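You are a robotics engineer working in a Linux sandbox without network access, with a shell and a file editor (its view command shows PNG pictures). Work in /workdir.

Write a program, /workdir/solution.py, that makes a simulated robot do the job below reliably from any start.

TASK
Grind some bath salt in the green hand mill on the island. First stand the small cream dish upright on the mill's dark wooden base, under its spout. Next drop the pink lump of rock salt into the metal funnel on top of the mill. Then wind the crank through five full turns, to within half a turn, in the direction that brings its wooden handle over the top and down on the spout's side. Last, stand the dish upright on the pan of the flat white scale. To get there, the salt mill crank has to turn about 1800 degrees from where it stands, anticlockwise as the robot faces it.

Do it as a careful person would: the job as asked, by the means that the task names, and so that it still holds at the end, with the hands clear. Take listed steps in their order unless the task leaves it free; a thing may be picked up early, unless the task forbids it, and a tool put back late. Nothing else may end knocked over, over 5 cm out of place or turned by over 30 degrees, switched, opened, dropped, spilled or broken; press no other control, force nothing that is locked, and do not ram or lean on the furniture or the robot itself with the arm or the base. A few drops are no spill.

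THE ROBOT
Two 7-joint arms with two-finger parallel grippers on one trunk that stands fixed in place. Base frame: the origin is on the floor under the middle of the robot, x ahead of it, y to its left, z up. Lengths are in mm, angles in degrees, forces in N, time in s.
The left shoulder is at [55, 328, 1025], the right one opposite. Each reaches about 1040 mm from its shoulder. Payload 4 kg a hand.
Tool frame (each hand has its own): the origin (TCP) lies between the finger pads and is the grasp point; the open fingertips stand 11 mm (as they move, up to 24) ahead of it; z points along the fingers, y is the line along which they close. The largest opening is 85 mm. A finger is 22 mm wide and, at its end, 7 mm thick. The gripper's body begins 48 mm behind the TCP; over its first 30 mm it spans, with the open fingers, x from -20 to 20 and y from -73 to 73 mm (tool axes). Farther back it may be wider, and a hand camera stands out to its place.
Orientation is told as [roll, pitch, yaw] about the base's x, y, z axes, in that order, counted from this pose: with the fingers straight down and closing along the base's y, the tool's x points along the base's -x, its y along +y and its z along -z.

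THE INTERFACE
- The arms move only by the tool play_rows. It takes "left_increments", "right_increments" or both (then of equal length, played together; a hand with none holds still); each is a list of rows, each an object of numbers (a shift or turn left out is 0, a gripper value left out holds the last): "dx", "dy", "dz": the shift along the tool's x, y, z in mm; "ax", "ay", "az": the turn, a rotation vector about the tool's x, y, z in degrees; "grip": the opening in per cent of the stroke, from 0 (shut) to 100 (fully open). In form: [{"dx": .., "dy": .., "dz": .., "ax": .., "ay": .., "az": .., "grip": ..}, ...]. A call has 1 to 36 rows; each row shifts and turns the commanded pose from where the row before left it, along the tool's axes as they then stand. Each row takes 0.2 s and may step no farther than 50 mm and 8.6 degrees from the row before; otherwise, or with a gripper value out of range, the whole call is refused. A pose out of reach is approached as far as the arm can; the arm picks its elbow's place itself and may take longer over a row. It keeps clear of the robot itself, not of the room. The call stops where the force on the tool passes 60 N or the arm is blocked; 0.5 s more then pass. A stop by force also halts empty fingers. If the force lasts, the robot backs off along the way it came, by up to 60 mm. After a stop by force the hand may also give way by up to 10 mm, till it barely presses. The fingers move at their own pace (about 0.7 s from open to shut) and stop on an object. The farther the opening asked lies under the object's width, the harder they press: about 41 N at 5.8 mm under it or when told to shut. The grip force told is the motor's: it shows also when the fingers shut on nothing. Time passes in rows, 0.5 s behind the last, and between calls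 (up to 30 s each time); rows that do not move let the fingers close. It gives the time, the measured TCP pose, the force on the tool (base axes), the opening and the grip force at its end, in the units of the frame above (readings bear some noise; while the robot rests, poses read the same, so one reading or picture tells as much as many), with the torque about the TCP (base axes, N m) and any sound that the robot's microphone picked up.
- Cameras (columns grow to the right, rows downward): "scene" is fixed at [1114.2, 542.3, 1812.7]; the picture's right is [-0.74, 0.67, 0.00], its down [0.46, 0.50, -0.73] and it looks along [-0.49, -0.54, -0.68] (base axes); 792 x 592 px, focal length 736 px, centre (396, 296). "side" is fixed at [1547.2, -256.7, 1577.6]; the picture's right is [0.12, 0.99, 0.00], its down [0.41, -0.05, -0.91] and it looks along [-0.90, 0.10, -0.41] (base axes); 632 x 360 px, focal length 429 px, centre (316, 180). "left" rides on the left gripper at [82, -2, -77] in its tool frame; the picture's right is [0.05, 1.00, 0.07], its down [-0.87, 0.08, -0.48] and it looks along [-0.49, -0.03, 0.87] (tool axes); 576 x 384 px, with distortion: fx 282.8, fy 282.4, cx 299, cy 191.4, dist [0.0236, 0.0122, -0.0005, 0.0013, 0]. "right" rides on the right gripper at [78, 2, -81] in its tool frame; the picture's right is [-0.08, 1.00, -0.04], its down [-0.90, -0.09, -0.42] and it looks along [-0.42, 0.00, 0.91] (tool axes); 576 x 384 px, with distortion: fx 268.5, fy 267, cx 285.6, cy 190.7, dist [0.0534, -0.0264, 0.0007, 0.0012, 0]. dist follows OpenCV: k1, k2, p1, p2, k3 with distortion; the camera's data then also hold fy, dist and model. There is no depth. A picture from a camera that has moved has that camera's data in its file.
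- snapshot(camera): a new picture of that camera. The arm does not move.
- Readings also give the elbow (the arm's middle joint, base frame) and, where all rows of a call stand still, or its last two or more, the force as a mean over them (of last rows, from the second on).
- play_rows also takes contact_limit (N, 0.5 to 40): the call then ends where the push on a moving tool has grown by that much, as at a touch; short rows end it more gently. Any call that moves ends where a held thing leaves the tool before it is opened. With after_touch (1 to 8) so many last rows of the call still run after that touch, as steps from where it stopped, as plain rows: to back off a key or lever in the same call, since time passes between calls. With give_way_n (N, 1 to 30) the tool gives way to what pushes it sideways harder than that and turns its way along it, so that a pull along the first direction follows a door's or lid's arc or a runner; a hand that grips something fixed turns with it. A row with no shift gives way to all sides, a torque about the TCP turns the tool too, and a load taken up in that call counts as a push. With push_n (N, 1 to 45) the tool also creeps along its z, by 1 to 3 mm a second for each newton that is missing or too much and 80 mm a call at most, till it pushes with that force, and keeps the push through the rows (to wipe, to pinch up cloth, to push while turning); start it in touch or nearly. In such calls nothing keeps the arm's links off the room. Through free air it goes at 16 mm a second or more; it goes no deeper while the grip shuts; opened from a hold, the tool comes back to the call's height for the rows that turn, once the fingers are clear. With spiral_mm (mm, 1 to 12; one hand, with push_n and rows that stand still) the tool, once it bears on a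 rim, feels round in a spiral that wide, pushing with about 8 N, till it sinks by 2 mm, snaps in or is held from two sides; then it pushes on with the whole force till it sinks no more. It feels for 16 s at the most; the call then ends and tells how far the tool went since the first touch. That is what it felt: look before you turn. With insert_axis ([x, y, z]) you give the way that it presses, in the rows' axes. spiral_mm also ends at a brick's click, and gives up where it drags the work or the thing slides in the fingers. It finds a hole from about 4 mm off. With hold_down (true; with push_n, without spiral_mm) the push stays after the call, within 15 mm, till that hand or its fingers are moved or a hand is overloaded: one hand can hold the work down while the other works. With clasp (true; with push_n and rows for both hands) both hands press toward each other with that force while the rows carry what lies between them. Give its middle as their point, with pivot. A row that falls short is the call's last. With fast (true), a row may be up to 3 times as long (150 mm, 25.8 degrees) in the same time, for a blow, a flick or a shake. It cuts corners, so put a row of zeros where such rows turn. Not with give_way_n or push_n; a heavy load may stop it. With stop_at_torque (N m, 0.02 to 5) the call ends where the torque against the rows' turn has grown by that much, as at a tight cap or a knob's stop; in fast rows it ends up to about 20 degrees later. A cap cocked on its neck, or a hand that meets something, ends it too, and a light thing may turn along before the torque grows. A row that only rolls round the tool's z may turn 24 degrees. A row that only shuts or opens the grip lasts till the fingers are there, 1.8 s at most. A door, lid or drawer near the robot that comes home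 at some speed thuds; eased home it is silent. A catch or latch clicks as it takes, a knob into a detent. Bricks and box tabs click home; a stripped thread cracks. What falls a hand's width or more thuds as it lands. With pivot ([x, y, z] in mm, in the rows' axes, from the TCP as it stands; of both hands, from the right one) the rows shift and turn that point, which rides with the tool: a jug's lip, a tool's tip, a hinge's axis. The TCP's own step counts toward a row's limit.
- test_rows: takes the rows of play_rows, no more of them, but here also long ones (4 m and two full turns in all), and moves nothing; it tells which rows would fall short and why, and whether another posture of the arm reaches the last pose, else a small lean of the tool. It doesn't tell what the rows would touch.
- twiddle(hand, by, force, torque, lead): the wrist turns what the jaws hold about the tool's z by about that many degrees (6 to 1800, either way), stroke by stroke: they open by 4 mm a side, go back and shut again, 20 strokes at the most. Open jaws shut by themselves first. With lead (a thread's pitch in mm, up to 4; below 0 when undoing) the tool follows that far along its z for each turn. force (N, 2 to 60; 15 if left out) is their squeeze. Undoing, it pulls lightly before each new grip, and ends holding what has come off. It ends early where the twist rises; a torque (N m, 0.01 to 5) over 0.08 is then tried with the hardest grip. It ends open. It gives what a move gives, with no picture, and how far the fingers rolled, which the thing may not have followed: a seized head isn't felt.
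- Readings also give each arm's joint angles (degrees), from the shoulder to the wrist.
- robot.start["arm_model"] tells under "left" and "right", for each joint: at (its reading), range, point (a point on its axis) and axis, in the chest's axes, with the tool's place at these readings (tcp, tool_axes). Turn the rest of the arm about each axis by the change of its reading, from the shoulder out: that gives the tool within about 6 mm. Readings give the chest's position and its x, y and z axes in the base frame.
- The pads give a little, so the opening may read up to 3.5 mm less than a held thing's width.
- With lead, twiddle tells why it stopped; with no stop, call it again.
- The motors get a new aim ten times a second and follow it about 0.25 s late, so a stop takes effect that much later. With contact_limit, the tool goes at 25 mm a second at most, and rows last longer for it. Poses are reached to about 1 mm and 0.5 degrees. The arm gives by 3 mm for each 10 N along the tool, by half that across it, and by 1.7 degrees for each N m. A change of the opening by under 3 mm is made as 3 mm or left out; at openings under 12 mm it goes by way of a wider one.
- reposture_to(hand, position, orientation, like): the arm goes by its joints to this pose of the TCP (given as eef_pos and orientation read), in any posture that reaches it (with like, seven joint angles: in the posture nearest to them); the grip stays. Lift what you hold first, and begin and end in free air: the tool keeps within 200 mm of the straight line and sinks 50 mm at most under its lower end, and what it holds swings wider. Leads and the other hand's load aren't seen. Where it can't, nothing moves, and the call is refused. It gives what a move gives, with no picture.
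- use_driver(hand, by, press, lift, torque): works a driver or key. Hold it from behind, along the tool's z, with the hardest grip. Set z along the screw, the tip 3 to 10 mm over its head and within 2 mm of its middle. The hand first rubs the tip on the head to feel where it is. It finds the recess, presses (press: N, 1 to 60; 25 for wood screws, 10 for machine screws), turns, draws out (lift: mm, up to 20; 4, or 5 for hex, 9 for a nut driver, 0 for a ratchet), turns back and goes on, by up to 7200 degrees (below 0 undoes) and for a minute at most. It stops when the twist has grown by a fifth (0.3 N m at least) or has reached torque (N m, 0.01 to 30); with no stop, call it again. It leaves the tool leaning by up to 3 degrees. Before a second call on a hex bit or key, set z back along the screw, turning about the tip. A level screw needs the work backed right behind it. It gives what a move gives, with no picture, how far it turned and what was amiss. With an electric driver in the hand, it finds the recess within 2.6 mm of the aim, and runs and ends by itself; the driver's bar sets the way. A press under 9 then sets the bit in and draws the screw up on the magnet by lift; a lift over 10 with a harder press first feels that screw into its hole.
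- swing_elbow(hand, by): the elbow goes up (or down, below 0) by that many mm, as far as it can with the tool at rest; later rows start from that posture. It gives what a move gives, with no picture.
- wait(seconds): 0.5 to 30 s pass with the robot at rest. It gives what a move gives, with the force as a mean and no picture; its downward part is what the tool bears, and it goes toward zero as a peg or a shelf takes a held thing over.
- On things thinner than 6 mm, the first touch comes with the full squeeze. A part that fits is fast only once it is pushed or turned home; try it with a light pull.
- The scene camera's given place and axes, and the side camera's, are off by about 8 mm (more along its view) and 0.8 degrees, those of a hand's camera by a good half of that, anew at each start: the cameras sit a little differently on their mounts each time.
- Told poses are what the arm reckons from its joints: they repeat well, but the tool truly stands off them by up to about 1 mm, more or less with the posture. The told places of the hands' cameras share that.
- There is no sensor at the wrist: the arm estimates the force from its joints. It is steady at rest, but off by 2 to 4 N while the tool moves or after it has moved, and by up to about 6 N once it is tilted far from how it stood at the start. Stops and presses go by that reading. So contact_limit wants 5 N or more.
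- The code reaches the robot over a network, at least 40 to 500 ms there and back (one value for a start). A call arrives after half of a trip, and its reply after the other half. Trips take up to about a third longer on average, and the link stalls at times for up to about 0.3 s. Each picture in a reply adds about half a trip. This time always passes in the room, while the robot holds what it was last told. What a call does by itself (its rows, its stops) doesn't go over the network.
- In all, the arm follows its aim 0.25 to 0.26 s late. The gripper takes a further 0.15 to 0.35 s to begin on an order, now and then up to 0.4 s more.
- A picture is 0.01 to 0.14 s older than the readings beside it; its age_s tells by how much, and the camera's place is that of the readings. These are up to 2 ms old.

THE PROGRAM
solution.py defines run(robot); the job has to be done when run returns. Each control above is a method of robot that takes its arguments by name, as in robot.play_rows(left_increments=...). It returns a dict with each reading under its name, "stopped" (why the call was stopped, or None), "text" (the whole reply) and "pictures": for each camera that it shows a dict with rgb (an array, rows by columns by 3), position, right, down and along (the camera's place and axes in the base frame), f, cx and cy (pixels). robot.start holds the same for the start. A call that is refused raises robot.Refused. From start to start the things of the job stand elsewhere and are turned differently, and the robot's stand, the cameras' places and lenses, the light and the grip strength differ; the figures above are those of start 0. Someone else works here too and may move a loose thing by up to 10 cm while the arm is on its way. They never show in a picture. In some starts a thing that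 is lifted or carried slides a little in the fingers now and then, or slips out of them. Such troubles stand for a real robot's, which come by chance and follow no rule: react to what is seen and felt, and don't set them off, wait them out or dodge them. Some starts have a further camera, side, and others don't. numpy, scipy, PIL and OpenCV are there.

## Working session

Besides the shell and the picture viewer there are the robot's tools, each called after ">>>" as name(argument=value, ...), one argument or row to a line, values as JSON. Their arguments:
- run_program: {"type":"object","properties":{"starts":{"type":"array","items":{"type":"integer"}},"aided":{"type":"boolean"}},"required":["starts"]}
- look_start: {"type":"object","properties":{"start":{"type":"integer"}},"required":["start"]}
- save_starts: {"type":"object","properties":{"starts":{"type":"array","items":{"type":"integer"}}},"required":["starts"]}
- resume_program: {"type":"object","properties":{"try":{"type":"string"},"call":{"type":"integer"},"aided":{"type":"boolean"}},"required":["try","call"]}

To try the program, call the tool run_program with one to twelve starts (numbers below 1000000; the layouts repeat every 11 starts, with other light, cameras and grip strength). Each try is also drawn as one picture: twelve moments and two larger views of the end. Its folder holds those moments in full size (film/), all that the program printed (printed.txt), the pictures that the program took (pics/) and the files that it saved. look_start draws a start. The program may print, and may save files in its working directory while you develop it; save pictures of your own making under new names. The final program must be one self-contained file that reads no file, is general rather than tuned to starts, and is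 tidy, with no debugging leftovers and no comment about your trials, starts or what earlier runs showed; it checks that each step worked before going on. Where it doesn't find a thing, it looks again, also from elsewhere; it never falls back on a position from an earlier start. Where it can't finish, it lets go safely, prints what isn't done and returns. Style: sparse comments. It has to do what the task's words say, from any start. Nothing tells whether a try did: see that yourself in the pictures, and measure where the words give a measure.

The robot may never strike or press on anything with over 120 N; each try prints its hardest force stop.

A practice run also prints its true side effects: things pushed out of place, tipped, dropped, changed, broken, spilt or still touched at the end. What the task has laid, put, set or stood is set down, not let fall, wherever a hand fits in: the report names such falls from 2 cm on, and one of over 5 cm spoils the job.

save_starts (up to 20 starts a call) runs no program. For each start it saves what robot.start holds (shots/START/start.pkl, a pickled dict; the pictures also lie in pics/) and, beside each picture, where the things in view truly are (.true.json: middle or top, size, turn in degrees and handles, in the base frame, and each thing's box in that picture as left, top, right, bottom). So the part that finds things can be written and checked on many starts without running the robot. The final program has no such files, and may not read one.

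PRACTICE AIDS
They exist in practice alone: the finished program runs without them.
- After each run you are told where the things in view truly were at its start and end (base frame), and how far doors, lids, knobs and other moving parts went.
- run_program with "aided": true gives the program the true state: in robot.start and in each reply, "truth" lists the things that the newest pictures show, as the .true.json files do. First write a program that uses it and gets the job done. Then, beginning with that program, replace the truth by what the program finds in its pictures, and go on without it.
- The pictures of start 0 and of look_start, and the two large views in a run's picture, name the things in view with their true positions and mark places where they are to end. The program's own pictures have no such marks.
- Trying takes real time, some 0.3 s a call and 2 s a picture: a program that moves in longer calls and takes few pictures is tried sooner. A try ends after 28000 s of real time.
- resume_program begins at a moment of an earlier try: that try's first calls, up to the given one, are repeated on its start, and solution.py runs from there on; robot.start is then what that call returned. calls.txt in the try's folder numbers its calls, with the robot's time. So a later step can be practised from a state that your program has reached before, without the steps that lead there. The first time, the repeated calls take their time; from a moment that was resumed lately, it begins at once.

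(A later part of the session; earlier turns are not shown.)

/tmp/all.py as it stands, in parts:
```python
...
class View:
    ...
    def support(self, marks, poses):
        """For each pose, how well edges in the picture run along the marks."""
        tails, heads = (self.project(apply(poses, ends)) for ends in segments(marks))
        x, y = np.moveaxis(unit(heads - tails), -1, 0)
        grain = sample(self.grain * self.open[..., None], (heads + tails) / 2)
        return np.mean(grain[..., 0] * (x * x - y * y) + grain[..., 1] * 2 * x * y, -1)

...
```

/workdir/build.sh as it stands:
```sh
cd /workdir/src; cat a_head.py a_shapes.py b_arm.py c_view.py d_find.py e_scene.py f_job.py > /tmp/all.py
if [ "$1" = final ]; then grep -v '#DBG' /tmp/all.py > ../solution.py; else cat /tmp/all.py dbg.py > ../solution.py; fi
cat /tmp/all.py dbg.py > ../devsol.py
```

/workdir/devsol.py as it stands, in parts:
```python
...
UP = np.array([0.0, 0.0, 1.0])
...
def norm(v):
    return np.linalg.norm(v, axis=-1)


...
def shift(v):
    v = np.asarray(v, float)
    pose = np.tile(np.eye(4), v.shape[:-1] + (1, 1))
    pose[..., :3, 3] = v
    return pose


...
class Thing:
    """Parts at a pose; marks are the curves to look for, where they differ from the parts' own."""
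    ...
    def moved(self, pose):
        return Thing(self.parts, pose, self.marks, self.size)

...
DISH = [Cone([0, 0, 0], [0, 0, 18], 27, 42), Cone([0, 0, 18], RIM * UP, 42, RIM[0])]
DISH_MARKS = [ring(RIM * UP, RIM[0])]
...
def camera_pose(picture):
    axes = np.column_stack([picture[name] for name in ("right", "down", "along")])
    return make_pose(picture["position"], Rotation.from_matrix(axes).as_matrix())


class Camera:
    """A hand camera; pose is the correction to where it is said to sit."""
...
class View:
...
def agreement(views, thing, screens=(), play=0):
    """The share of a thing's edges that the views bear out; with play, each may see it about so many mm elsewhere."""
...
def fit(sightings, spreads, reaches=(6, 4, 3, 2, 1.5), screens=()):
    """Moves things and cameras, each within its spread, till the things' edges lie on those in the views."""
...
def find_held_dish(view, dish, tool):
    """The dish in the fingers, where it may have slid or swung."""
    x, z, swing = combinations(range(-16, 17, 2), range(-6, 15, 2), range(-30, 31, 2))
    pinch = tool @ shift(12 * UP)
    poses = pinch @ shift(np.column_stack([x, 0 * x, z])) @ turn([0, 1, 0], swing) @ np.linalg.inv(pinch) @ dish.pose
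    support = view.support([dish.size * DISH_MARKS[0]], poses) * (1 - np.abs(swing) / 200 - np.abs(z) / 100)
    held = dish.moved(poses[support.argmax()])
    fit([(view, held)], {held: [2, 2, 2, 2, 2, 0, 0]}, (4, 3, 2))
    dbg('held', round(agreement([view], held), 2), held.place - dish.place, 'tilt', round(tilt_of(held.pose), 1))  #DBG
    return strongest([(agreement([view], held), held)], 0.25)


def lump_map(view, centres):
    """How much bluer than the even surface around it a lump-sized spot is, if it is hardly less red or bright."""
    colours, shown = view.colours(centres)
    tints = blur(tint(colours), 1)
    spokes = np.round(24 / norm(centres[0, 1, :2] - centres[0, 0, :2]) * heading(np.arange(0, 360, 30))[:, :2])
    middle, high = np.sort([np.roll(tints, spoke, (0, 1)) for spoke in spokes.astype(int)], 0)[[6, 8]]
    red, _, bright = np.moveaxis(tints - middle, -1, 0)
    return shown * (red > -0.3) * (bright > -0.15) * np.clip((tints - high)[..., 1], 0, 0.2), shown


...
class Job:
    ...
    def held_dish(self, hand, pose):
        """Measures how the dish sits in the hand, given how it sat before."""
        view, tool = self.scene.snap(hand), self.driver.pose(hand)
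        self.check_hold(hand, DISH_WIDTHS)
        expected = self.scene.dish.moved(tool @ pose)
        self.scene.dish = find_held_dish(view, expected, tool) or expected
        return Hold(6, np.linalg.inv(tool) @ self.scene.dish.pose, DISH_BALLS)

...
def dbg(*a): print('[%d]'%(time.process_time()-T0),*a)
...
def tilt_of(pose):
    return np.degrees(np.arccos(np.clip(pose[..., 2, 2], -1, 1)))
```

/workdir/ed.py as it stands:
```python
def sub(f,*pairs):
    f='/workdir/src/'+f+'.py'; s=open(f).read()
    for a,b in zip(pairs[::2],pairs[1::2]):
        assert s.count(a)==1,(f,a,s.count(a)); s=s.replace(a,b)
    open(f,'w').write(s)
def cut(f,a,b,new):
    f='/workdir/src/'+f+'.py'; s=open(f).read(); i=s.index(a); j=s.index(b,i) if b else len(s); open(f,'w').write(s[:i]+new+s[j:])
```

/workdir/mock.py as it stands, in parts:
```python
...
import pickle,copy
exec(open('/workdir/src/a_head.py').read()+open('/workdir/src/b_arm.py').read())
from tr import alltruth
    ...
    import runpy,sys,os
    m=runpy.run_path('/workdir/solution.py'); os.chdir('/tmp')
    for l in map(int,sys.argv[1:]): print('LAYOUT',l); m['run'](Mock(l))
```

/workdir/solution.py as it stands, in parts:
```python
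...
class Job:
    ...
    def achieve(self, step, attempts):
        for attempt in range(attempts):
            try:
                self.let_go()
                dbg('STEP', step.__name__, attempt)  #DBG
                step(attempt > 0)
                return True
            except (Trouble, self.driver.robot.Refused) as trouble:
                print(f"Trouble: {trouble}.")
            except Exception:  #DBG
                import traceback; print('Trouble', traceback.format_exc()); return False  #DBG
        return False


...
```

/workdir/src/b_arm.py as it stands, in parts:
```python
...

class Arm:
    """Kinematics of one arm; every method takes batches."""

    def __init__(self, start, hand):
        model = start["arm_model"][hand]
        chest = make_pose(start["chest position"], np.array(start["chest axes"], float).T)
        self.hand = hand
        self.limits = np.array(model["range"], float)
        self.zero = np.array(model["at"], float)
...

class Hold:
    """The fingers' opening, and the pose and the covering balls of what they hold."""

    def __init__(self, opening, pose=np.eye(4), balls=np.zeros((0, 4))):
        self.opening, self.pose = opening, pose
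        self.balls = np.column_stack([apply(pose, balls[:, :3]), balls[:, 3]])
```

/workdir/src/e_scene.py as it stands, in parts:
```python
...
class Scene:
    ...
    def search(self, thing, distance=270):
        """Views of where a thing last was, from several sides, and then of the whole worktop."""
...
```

View /workdir/v/a.png

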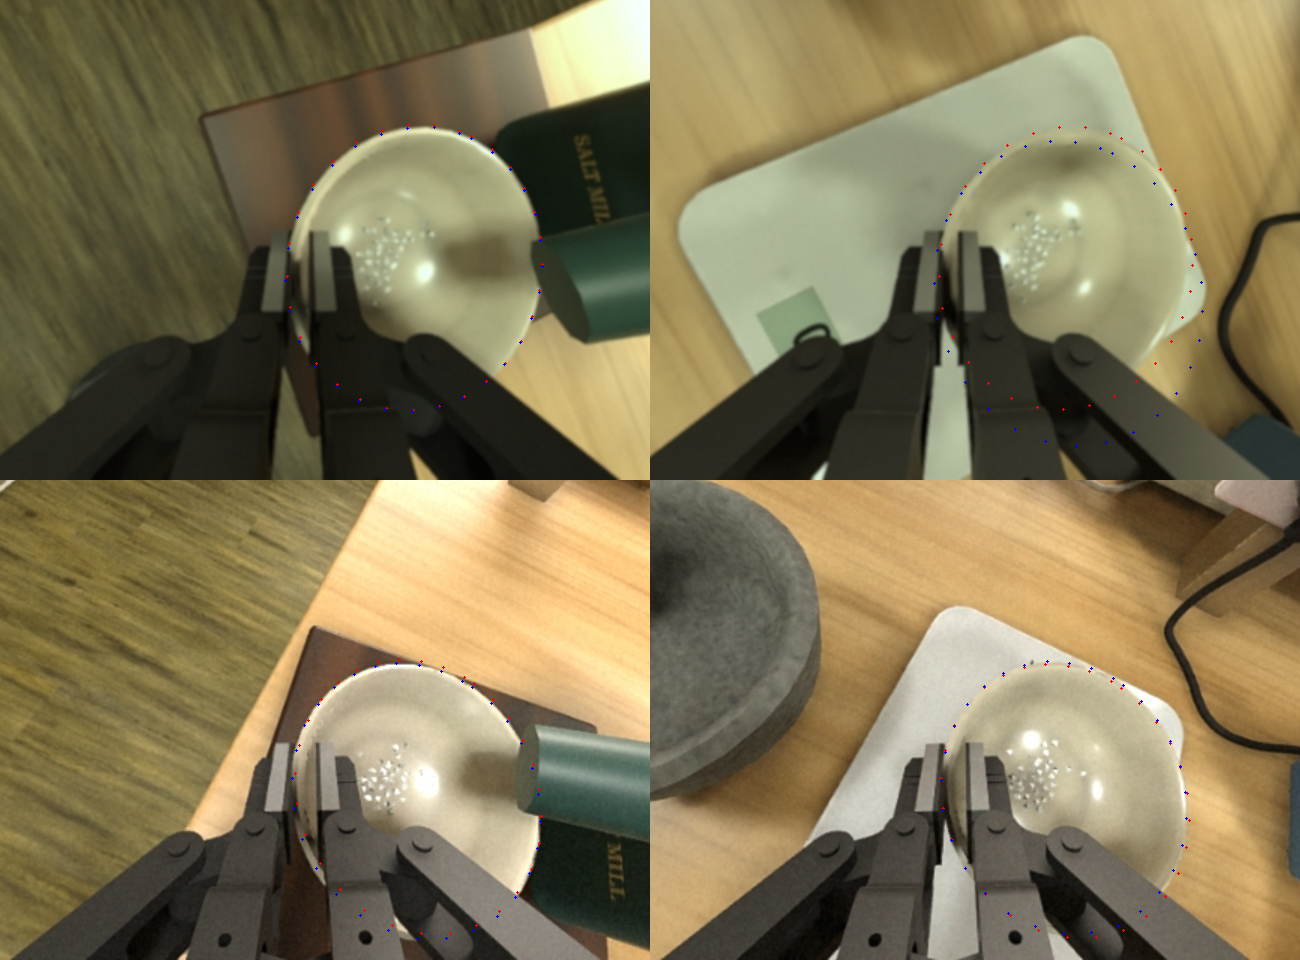

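```bash
cd /workdir; export OMP_NUM_THREADS=1 OPENBLAS_NUM_THREADS=1; cat > t29.py <<'E'
import sys,pickle,glob
import devsol as S
from devsol import *
S.dbg=lambda *a:None
out=[]
for d in sorted(glob.glob('runs/0*_start*/shots.pkl')):
    if d[5:8]<'008': continue
    try: sh,cal=pickle.load(open(d,'rb'))
    except Exception: continue
    for i,x in enumerate(sh):
        if 'held_dish' not in x.get('tag','') or x['opening']<2: continue
        first='held_dish' not in sh[i-1]['tag']
        p,sz=x['things']['dish']
        if first: p=shift(22*UP)@p
        out.append((d[5:-10],i,first,x,cal[x['cam']],p,sz))
pickle.dump(out,open('held.pkl','wb')); print(len(out))
E
python3 t29.py; cat > t30.py <<'E'
import sys,pickle
import devsol as S
from devsol import *
S.dbg=lambda *a:None
def load():
    for n,(d,i,first,x,cal,p,sz) in enumerate(pickle.load(open('held.pkl','rb'))):
        c=Camera(x['pic'],x['tool']); c.pose=cal; v=View(c,x['pic']['rgb'],camera_pose(x['pic']),x['opening'])
        yield n,d,first,x,v,Thing(DISH,p,DISH_MARKS,sz)
if __name__=='__main__':
  for n,d,first,x,v,e in load():
    h=find_held_dish(v,e,x['tool']) or e
    u=e.moved(e.pose); fit([(v,u)],{u:[1,1,1,0,0,0,0]},(4,3,2))
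    sw=tilt_of(np.linalg.inv(e.pose)@h.pose)
    if sw>3.5 or norm(h.place-e.place)>3.5 or agreement([v],h)-agreement([v],u)>0.06:
        print(n,d,'FS'[not first],'exp %.2f kept %.2f new %.2f'%(agreement([v],e),agreement([v],u),agreement([v],h)),'swing %.1f'%sw,h.place-e.place,'kept',u.place-e.place)
E
python3 t30.py
```

```text
180
0 008_start33 F exp 0.31 kept 0.54 new 0.62 swing 2.1 [-2.7  0.4 -0.3] kept [-1.3  0.6  0.3]
5 011_start35 S exp 0.48 kept 0.50 new 0.62 swing 1.8 [ 1.1 -0.6 -0.7] kept [ 0.1 -0.4 -0.4]
8 011_start37 F exp 0.29 kept 0.54 new 0.56 swing 6.6 [-0.2 -2.6 -2.5] kept [-1.3 -1.  -0.9]
9 011_start37 S exp 0.34 kept 0.45 new 0.44 swing 6.2 [1.2 1.2 0.2] kept [ 0.3 -1.1  0.7]
16 014_start39 F exp 0.12 kept 0.45 new 0.55 swing 1.1 [-3.7 -2.2 -0.3] kept [-2.1 -1.8 -1. ]
20 015_start45 F exp 0.37 kept 0.53 new 0.68 swing 3.3 [-0.3  0.8  1.5] kept [ 0.2 -0.8  0.3]
22 015_start45 F exp 0.23 kept 0.49 new 0.56 swing 1.6 [-1.3  2.4 -1.1] kept [-1.2  1.6 -0.5]
27 015_start47 S exp 0.23 kept 0.28 new 0.29 swing 5.5 [-0.2  0.1 -0.3] kept [-0.1  0.4 -0.5]
28 015_start49 F exp 0.35 kept 0.41 new 0.63 swing 5.5 [ 3.3 -2.8 -3.2] kept [ 0.4 -0.1  0.1]
30 015_start49 F exp 0.24 kept 0.52 new 0.59 swing 1.7 [-1.3 -1.   0.2] kept [-1.5 -0.5  0.6]
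31 015_start49 S exp 0.33 kept 0.38 new 0.54 swing 2.5 [-0.3 -1.8 -1.8] kept [-0.5 -0.3 -0.3]
32 015_start51 F exp 0.56 kept 0.61 new 0.68 swing 1.3 [-0.3 -0.1  0.5] kept [-0.4 -0.1  0.6]
37 017_start41 S exp 0.45 kept 0.48 new 0.66 swing 5.6 [ 0.2 -4.  -2.2] kept [ 0.2 -0.2  0.1]
38 017_start41 F exp 0.21 kept 0.50 new 0.57 swing 2.0 [-1.9 -2.1 -0.7] kept [-1.7 -1.3 -0.2]
39 017_start41 S exp 0.18 kept 0.22 new 0.48 swing 13.3 [ 8.   3.8 -3.4] kept [0.6 0.5 0.4]
43 017_start42 S exp 0.15 kept 0.29 new 0.36 swing 5.1 [ 1.1 -0.9 -3.3] kept [-0.1  0.4 -0.9]
44 017_start43 F exp 0.34 kept 0.57 new 0.70 swing 1.2 [-1.4  0.9  1.4] kept [-0.7  1.   0.9]
45 017_start43 S exp 0.46 kept 0.53 new 0.67 swing 2.8 [ 0.7 -1.9 -0.1] kept [ 0.4 -0.3  0. ]
46 017_start43 F exp 0.24 kept 0.56 new 0.64 swing 1.3 [-1.5  1.8 -0.2] kept [-1.   1.8 -0.5]
47 017_start43 S exp 0.34 kept 0.40 new 0.39 swing 6.8 [ 0.7 -1.  -1. ] kept [-0.1 -0.  -0.3]
55 017_start46 S exp 0.26 kept 0.35 new 0.41 swing 4.1 [ 1.4 -0.9 -3.5] kept [-0.4  0.3 -0.7]
59 017_start48 S exp 0.17 kept 0.20 new 0.42 swing 5.3 [ 4.6  2.2 -8. ] kept [ 0.1 -0.7  0.2]
62 017_start50 F exp 0.09 kept 0.11 new 0.65 swing 1.9 [-3.7 -3.4 -4.8] kept [-0.6  0.5 -0.6]
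64 017_start52 F exp 0.35 kept 0.54 new 0.61 swing 2.1 [-0.1  0.4 -1.1] kept [-1.2 -0.1 -0. ]
65 017_start52 S exp 0.42 kept 0.52 new 0.68 swing 3.6 [ 0.5 -3.4 -2. ] kept [ 0.3 -0.7  0.2]
68 017_start53 F exp 0.21 kept 0.60 new 0.69 swing 1.6 [-1.8 -0.3 -1.3] kept [-1.7  0.  -0.9]
71 017_start53 S exp 0.21 kept 0.31 new 0.31 swing 6.0 [-0.2 -0.2 -1.3] kept [-0.2  0.2 -0.7]
72 017_start54 F exp 0.46 kept 0.61 new 0.70 swing 1.6 [-0.9  1.3  0.5] kept [-0.8  0.8  0.8]
73 017_start54 S exp 0.33 kept 0.44 new 0.62 swing 4.6 [ 1.5 -2.8  0.4] kept [ 0.5 -0.7 -0.4]
74 017_start54 F exp 0.25 kept 0.59 new 0.65 swing 3.5 [-1.   2.3 -2. ] kept [-1.6  1.3 -0.9]
75 017_start54 S exp 0.38 kept 0.40 new 0.54 swing 8.2 [ 2.6 -2.8 -2.5] kept [ 0.  -0.3 -0.1]
86 018_start1 F exp 0.45 kept 0.53 new 0.63 swing 2.0 [-0.9  1.   0.1] kept [-0.   0.9  0.1]
90 018_start2 F exp 0.36 kept 0.61 new 0.68 swing 1.5 [-1.2  0.5 -0.5] kept [-1.   0.9 -0.1]
93 018_start7 F exp 0.50 kept 0.57 new 0.67 swing 2.5 [0.6 1.7 0.1] kept [ 0.4  0.4 -0.1]
97 018_start8 F exp 0.13 kept 0.42 new 0.54 swing 0.3 [ 0.5 -0.1 -4.3] kept [-1.1  0.8 -1.6]
104 018_start9 F exp 0.58 kept 0.62 new 0.69 swing 1.3 [-0.1  0.4  0.3] kept [0.  0.5 0.4]
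106 019_start10 F exp 0.29 kept 0.50 new 0.61 swing 1.8 [0.  1.5 0.3] kept [0.1 1.2 0.4]
110 019_start10 S exp 0.27 kept 0.34 new 0.44 swing 5.9 [ 2.7 -3.8 -2.6] kept [ 0.4 -0.5  0.1]
114 019_start2 F exp 0.24 kept 0.56 new 0.68 swing 1.3 [-2.6  0.1  0.9] kept [-2.  -0.3  0.2]
120 019_start4 F exp 0.47 kept 0.60 new 0.68 swing 1.2 [-1.  -0.3 -0. ] kept [-0.6 -0.6  0.2]
121 019_start4 S exp 0.33 kept 0.49 new 0.54 swing 3.6 [3.1 0.1 0.3] kept [1.  0.8 0.8]
123 019_start4 S exp 0.31 kept 0.34 new 0.59 swing 11.4 [ 5.  -7.7 -4.7] kept [ 0.5 -0.1  0.3]
125 019_start5 F exp 0.35 kept 0.50 new 0.63 swing 2.3 [-0.1  0.6 -1.2] kept [-0.8 -0.5 -0.2]
128 019_start5 S exp 0.26 kept 0.42 new 0.51 swing 3.5 [ 1.3  0.  -1. ] kept [-0.7 -0.7 -0.5]
129 019_start7 F exp 0.47 kept 0.55 new 0.64 swing 1.4 [-0.8 -0.5 -0. ] kept [-0.7  0.2  0.2]
130 019_start7 F exp 0.18 kept 0.38 new 0.62 swing 0.7 [ 1.2 -0.  -6.1] kept [-1.5  0.  -1.1]
131 019_start7 S exp 0.41 kept 0.51 new 0.68 swing 3.3 [0.7 2.2 0.2] kept [0.7 0.2 0.2]
135 020_start57 S exp 0.23 kept 0.27 new 0.28 swing 12.1 [-11.5  -1.7   4.8] kept [-0.5  0.1 -0.5]
139 020_start58 S exp 0.32 kept 0.36 new 0.35 swing 5.3 [-0.3  0.4 -0.2] kept [ 0.1  0.1 -0.3]
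144 020_start60 F exp 0.57 kept 0.60 new 0.67 swing 1.1 [-0.7  0.1  0.5] kept [-0.6 -0.   0.3]
147 020_start60 S exp 0.36 kept 0.39 new 0.39 swing 5.6 [0.2 0.1 0.1] kept [-0.5 -0.2 -0.2]
148 020_start61 F exp 0.21 kept 0.59 new 0.55 swing 1.2 [-0.3 -1.  -3.9] kept [-1.6  1.  -1.8]
150 020_start61 F exp 0.11 kept 0.12 new 0.55 swing 4.4 [-6.  -4.6 -2.6] kept [-0.2  0.  -0.4]
151 020_start61 S exp 0.10 kept 0.49 new 0.49 swing 2.0 [-0.4 -1.  -3.5] kept [-1.6  0.3 -1.8]
152 020_start62 F exp 0.43 kept 0.65 new 0.59 swing 4.0 [0.  0.  0.8] kept [-0.2  0.8  0.6]
155 020_start62 S exp 0.35 kept 0.47 new 0.53 swing 5.4 [0.7 1.3 1.1] kept [0.6 0.  0.7]
157 020_start63 S exp 0.46 kept 0.50 new 0.63 swing 1.5 [-0.1 -1.1 -0.6] kept [ 0.5 -0.1 -0.5]
158 020_start63 F exp 0.13 kept 0.54 new 0.56 swing 2.0 [-2.1 -3.1 -1.5] kept [-2.  -2.  -0.6]
162 020_start64 F exp 0.24 kept 0.56 new 0.64 swing 1.2 [-2.  -0.4 -1.2] kept [-1.7 -0.1 -0.9]
167 020_start65 S exp 0.33 kept 0.36 new 0.48 swing 8.1 [ 2.5 -2.8 -2.3] kept [ 0.1 -0.5  0. ]
169 020_start66 S exp 0.35 kept 0.38 new 0.52 swing 5.9 [ 0.6 -3.7 -1.5] kept [ 0.6 -0.1  0.4]
171 020_start66 S exp 0.25 kept 0.33 new 0.36 swing 4.1 [ 2.5  1.5 -0.3] kept [ 1.   0.6 -0.1]
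174 020_start67 F exp 0.24 kept 0.50 new 0.51 swing 3.8 [-0.7  1.8 -3. ] kept [-1.4  0.3 -1.1]
175 020_start67 S exp 0.24 kept 0.35 new 0.36 swing 3.8 [ 0.6  0.3 -3. ] kept [-0.7 -0.5 -1.1]
```

```bash
cd /workdir; export OMP_NUM_THREADS=1 OPENBLAS_NUM_THREADS=1; python3 - <<'E'
from ed import *
sub('d_find','''"""The dish in the fingers, where it may have slid or swung."""''','''"""The dish in the fingers; it counts as having slid or swung only where that fits the picture clearly better."""''')
cut('d_find','    held = dish.moved(poses[support.argmax()])','def lump_map','''    steady, slid = dish.moved(dish.pose), dish.moved(poses[support.argmax()])
    fit([(view, steady)], {steady: [1, 1, 1, 0, 0, 0, 0]}, (4, 3, 2))
    fit([(view, slid)], {slid: [2, 2, 2, 2, 2, 0, 0]}, (4, 3, 2))
    dbg('held', round(agreement([view], steady), 2), round(agreement([view], slid), 2), 'tilt', round(tilt_of(slid.pose), 1))  #DBG
    return slid if agreement([view], slid) > max(agreement([view], steady) + 0.08, 0.3) else steady


''')
sub('f_job','''        expected = self.scene.dish.moved(tool @ pose)
        self.scene.dish = find_held_dish(view, expected, tool) or expected
''','''        self.scene.dish = find_held_dish(view, self.scene.dish.moved(tool @ pose), tool)
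''')
E
sh build.sh; for s in 61 68 62 64; do echo == $s; grep -E "STEP|Trouble|\] dish|PIC.*dish" runs/020_start$s/printed.txt | cut -c1-90 | sed 's/achieve.//' | tr '\n' ';' | sed 's/  */ /g' | cut -c1-1500; echo; done; grep -hE "\] again" runs/0{17,20}_start*/printed.txt | awk '{gsub(/[\[\]]/," "); d=sqrt($4*$4+$5*$5); if (d>5) print $3, $4, $5}' | sort -r | head -8
```

```text
== 61
[0] STEP survey 0;[17] dish [79. 26. 19. 13. 22.]; PIC 11 right survey/explore/locate_dish/search/look;[18] dish [75. 20. 19. 20.];[20] STEP dish_under_spout 0; PIC 13 left dish_under_spout/stand_dish/move_dish/come_to;[27] dish [69. 21. 18. 13. 14. 12.]; PIC 14 left dish_under_spout/stand_dish/move_dish/held_dish; PIC 15 left dish_under_spout/stand_dish/move_dish/held_dish; PIC 16 left dish_under_spout/stand_dish/move_dish;[33] dish [80.];[33] STEP lump_in_funnel 0;[39] STEP five_turns 0;[40] dish [82. 20. 17. 16. 14.];[44] STEP dish_on_scale 0; PIC 25 right dish_on_scale/locate_scale/search/look; PIC 26 left dish_on_scale/locate_dish/search/look;[45] dish [80. 23.]; PIC 27 right dish_on_scale/stand_dish/move_dish/come_to;[53] dish [68. 32. 28. 25. 30.]; PIC 28 right dish_on_scale/stand_dish/move_dish/held_dish; PIC 29 right dish_on_scale/stand_dish/move_dish/held_dish; PIC 30 right dish_on_scale/stand_dish/move_dish;[59] dish [40. 42. 20.]; PIC 31 right dish_on_scale/stand_dish/move_dish/locate_dish/search/look;[59] dish [72. 21. 18. 20.];[59] STEP stand_clear 0;

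== 68
[0] STEP survey 0;[16] dish [79. 20. 26. 18.]; PIC 11 right survey/explore/locate_dish/search/look;[17] dish [71. 17. 23. 19. 17. 22.];[19] STEP dish_under_spout 0; PIC 13 right dish_under_spout/stand_dish/move_dish/come_to;[25] dish [21. 15. 14. 11. 12.];Trouble: the dish is no longer where it was.;[25] STEP dish_under_spout 1; PIC 14 right dish_under_spout/locate_dish/search/look;[25] dish [67. 19. 22. 16. 17.]; PIC 15 left dish_under_spout/stand_dish/move_dish/come_to;[31] dish [71. 16. 13. 11. 12. 13.]; PIC 16 left dish_under_spout/stand_dish/move_dish/held_dish; PIC 17 left dish_under_spout/stand_dish/move_dish/held_dish; PIC 18 left dish_under_spout/stand_dish/move_dish;[38] dish [79. 14. 15. 8.];[38] STEP lump_in_funnel 0;[44] STEP five_turns 0;[45] dish [83. 20.];[49] STEP dish_on_scale 0; PIC 27 right dish_on_scale/locate_scale/search/look; PIC 28 left dish_on_scale/locate_dish/search/look;[50] dish [81. 27. 22. 21.]; PIC 29 right dish_on_scale/stand_dish/move_dish/come_to;[55] dish [78. 17. 23. 20. 19.]; PIC 30 right dish_on_scale/stand_dish/move_dish/held_dish; PIC 31 right dish_on_scale/stand_dish/move_dish/held_dish; PIC 32 right dish_on_scale/stand_dish/move_dish;[61] dish [62. 39. 10.];[61] STEP stand_clear 0;

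== 62
[0] STEP survey 0;[17] dish [82. 25. 32. 27.]; PIC 11 right survey/explore/locate_dish/search/look;[17] dish [77. 21. 16. 20.];[20] STEP dish_under_spout 0; PIC 13 left dish_under_spout/stand_dish/move_dish/come_to;[27] dish [76. 20. 14. 11. 15.];Trouble: the dish is no longer where it was.;[27] STEP dish_under_spout 1; PIC 14 left dish_under_spout/locate_dish/search/look;[27] dish [77. 21. 19. 20. 17.]; PIC 15 left dish_under_spout/stand_dish/move_dish/come_to;[33] dish [74. 16. 16. 15. 15. 14.]; PIC 16 left dish_under_spout/stand_dish/move_dish/held_dish; PIC 17 left dish_under_spout/stand_dish/move_dish/held_dish; PIC 18 left dish_under_spout/stand_dish/move_dish;[39] dish [80. 19. 13.];[40] STEP lump_in_funnel 0;[46] STEP five_turns 0;[47] dish [77.];[50] STEP dish_on_scale 0; PIC 27 right dish_on_scale/locate_scale/search/look; PIC 28 left dish_on_scale/locate_dish/search/look;[51] dish [80. 24. 20.]; PIC 29 right dish_on_scale/stand_dish/move_dish/come_to;[56] dish [80. 20. 26. 23. 24. 23.]; PIC 30 right dish_on_scale/stand_dish/move_dish/held_dish; PIC 31 right dish_on_scale/stand_dish/move_dish/held_dish; PIC 32 right dish_on_scale/stand_dish/move_dish;[62] dish [70. 39. 40. 10. 15.];[62] STEP stand_clear 0;

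== 64
[0] STEP survey 0;[17] dish [70. 24. 19. 17.]; PIC 11 right survey/explore/locate_dish/search/look;[17] dish [70. 15. 12. 13. 11. 9.];[20] STEP dish_under_spout 0; PIC 13 left dish_under_spout/stand_dish/move_dish/come_to;[26] dish [67. 12. 12. 12. 10. 9.];Trouble: the dish is no longer where it was.;[26] STEP dish_under_spout 1; PIC 14 right dish_under_spout/locate_dish/search/look;[26] dish [67. 14. 15. 14. 14.]; PIC 15 left dish_under_spout/stand_dish/move_dish/come_to;[32] dish [62. 12. 12. 10. 11. 11.]; PIC 16 left dish_under_spout/stand_dish/move_dish/held_dish; PIC 17 left dish_under_spout/stand_dish/move_dish/held_dish; PIC 18 left dish_under_spout/stand_dish/move_dish;[37] dish [79.];[38] STEP lump_in_funnel 0;[43] STEP five_turns 0;[45] dish [80. 16.];[48] STEP dish_on_scale 0; PIC 27 right dish_on_scale/locate_scale/search/look; PIC 28 left dish_on_scale/locate_dish/search/look;[49] dish [83. 20. 17.]; PIC 29 right dish_on_scale/stand_dish/move_dish/come_to;[55] dish [80. 21. 19. 17. 21. 19.]; PIC 30 right dish_on_scale/stand_dish/move_dish/held_dish; PIC 31 right dish_on_scale/stand_dish/move_dish/held_dish; PIC 32 right dish_on_scale/stand_dish/move_dish;[60] dish [66. 11. 12. 9. 8.];[60] STEP stand_clear 0;

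0.57 -8.2 -1.
0.56 5. -0.7
0.53 7.4 -8.1
0.41 -0.8 6.2
0.38 5.6 6.4
0.37 5.5 2.4
0.37 -4.9 -5.8
0.36 -4.7 -4.2
```

```bash
cd /workdir; export OMP_NUM_THREADS=1 OPENBLAS_NUM_THREADS=1; cat > t31.py <<'E'
import pickle,glob,sys,numpy as np
np.set_printoptions(precision=1,suppress=True)
stand={2:(687,-93),3:(722,-319),4:(632,383),5:(715,-138),6:(746,271),7:(561,313),8:(580,238),9:(843,5),10:(565,458),0:(638,258),1:(697,527)}
for r in sys.argv[1:]:
  for d in sorted(glob.glob(f'runs/{r}_start*/shots.pkl')):
    sh,cal=pickle.load(open(d,'rb')); s=int(d[14:-10])
    x=[x for x in sh if 'wind' in x['tag']][0]
    print(s,x['things']['dish'][0][:2,3]-stand[s%11],end='; ')
E
python3 t31.py 017 020; echo; for s in 57 60 63 67; do python3 - $s <<'E'
import re,sys,numpy as np
F=[];step=''
for l in open(f'runs/020_start{sys.argv[1]}/printed.txt'):
    if 'STEP' in l: step=l.split()[2]
    m=re.search(r'F \[(.*?)\]',l)
    if m: F.append((round(np.linalg.norm(eval(m.group(1))),1),step))
print(sys.argv[1],{s:float(max(f for f,t in F if t==s)) for s in dict.fromkeys(t for _,t in F)})
E
done; grep -h -o -E "'[a-z ]*sound[^}]*" runs/020_start*/printed.txt | sort | uniq -c | head
```

```text
41 [-2.6 -1.9]; 42 [-1.6  1.9]; 43 [ 0.8 -0.8]; 44 [-3.4 -0.3]; 46 [-1.3 -0.6]; 48 [-1.4 -1.1]; 50 [-2.4 -0.4]; 52 [-1.6 -1.8]; 53 [-3.5  3.2]; 54 [-1.7 -0.4]; 55 [-3.7  0.4]; 56 [-0.1 -0.6]; 57 [-0.3  1.4]; 58 [ 2.3 -0.5]; 59 [-3.1 -0.9]; 60 [-0.9  0.9]; 61 [-2.1  0.7]; 62 [-1.3 -0.1]; 63 [ 0.7 -1.6]; 64 [-0.9  1.4]; 65 [-1.2 -0.8]; 66 [-2.3  0.1]; 67 [-2.   0.1]; 68 [0.6 1.5]; 
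57 {'survey': 3.0, 'dish_under_spout': 3.5, 'lump_in_funnel': 2.8, 'five_turns': 9.2, 'dish_on_scale': 2.9, 'stand_clear': 2.6}
60 {'survey': 3.8, 'dish_under_spout': 3.0, 'lump_in_funnel': 2.7, 'five_turns': 7.6, 'dish_on_scale': 3.2, 'stand_clear': 2.5}
63 {'survey': 3.4, 'dish_under_spout': 5.2, 'lump_in_funnel': 3.3, 'five_turns': 9.9, 'dish_on_scale': 3.5, 'stand_clear': 3.7}
67 {'survey': 6.1, 'dish_under_spout': 2.2, 'lump_in_funnel': 3.4, 'five_turns': 9.1, 'dish_on_scale': 4.1, 'stand_clear': 2.2}
```

```bash
cd /workdir; python3 - <<'E'
from ed import *
s=open('src/b_arm.py').read(); i=s.index('class Hold:'); hold=s[i:].rstrip()+'\n\n\n'
s=s[:i].replace('class Arm:',hold+'class Arm:'); open('src/b_arm.py','w').write(s)
sub('f_job','except (Trouble, self.driver.robot.Refused) as trouble:','except (Trouble, ValueError, self.driver.robot.Refused) as trouble:')
E
sh build.sh final; python3 unused.py; python3 -c "import solution"; grep -n "#" solution.py | cut -c1-170; grep -n -E "print\(|open\(|pickle|truth|time\." solution.py; python3 - <<'E'
import re
s=open('/workdir/solution.py').read()
for m in re.finditer(r'(\n*)\n(def |class |# -----)',s):
    if len(m.group(1))!=2: print(s[:m.end()].count('\n')+1, len(m.group(1)), repr(s[m.start()-30:m.end()+20]))
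E
```

```text
unused def run
unused local curves {'eye'}
unused local five_turns {'again'}
unused local dish_on_scale {'again'}
unused local stand_clear {'again'}
1567 lines; longest 123 False []
[]
24:# ---------------------------------------------------------------- geometry
116:# ---------------------------------------------------------------- shapes
117:# A solid is called with points and gives their signed distance from it.
228:# The mill's x runs along its shaft toward the handle, and its spout points along -y.
264:# ---------------------------------------------------------------- the arms
557:# ---------------------------------------------------------------- pictures
707:# ---------------------------------------------------------------- finding things
709:WORKTOP = 900.0  # the usual height; the search starts there
961:# ---------------------------------------------------------------- the island
1154:# ---------------------------------------------------------------- the job
1162:PINCH_FROM, PINCH_MIDDLE, PINCH_TO = 55, 100, 145  # the crank's angle against the fingers, in each half turn
1241:    # The dish
1319:    # The lump
1392:    # The crank
1443:            # The handle's turning in the fingers can be mistaken for its loss.
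1479:    # The steps; each checks its outcome, and can be taken up again after trouble.
1513:        if abs(reckoned) < 20 and abs(seen) > 150:  # a crank that falls from the top swings past the bottom
1553:                print(f"Trouble: {trouble}.")
1567:    print(f"Not done: {'; '.join(undone)}." if undone else "Done.")
26 1 '--------------------- geometry\n\ndef norm(v):\n    return '
119 1 'their signed distance from it.\n\ndef outside(*gaps):\n    '
266 1 '--------------------- the arms\n\ndef fingertip(opening):\n'
559 1 '--------------------- pictures\n\ndef blur(image, sigma):\n'
```

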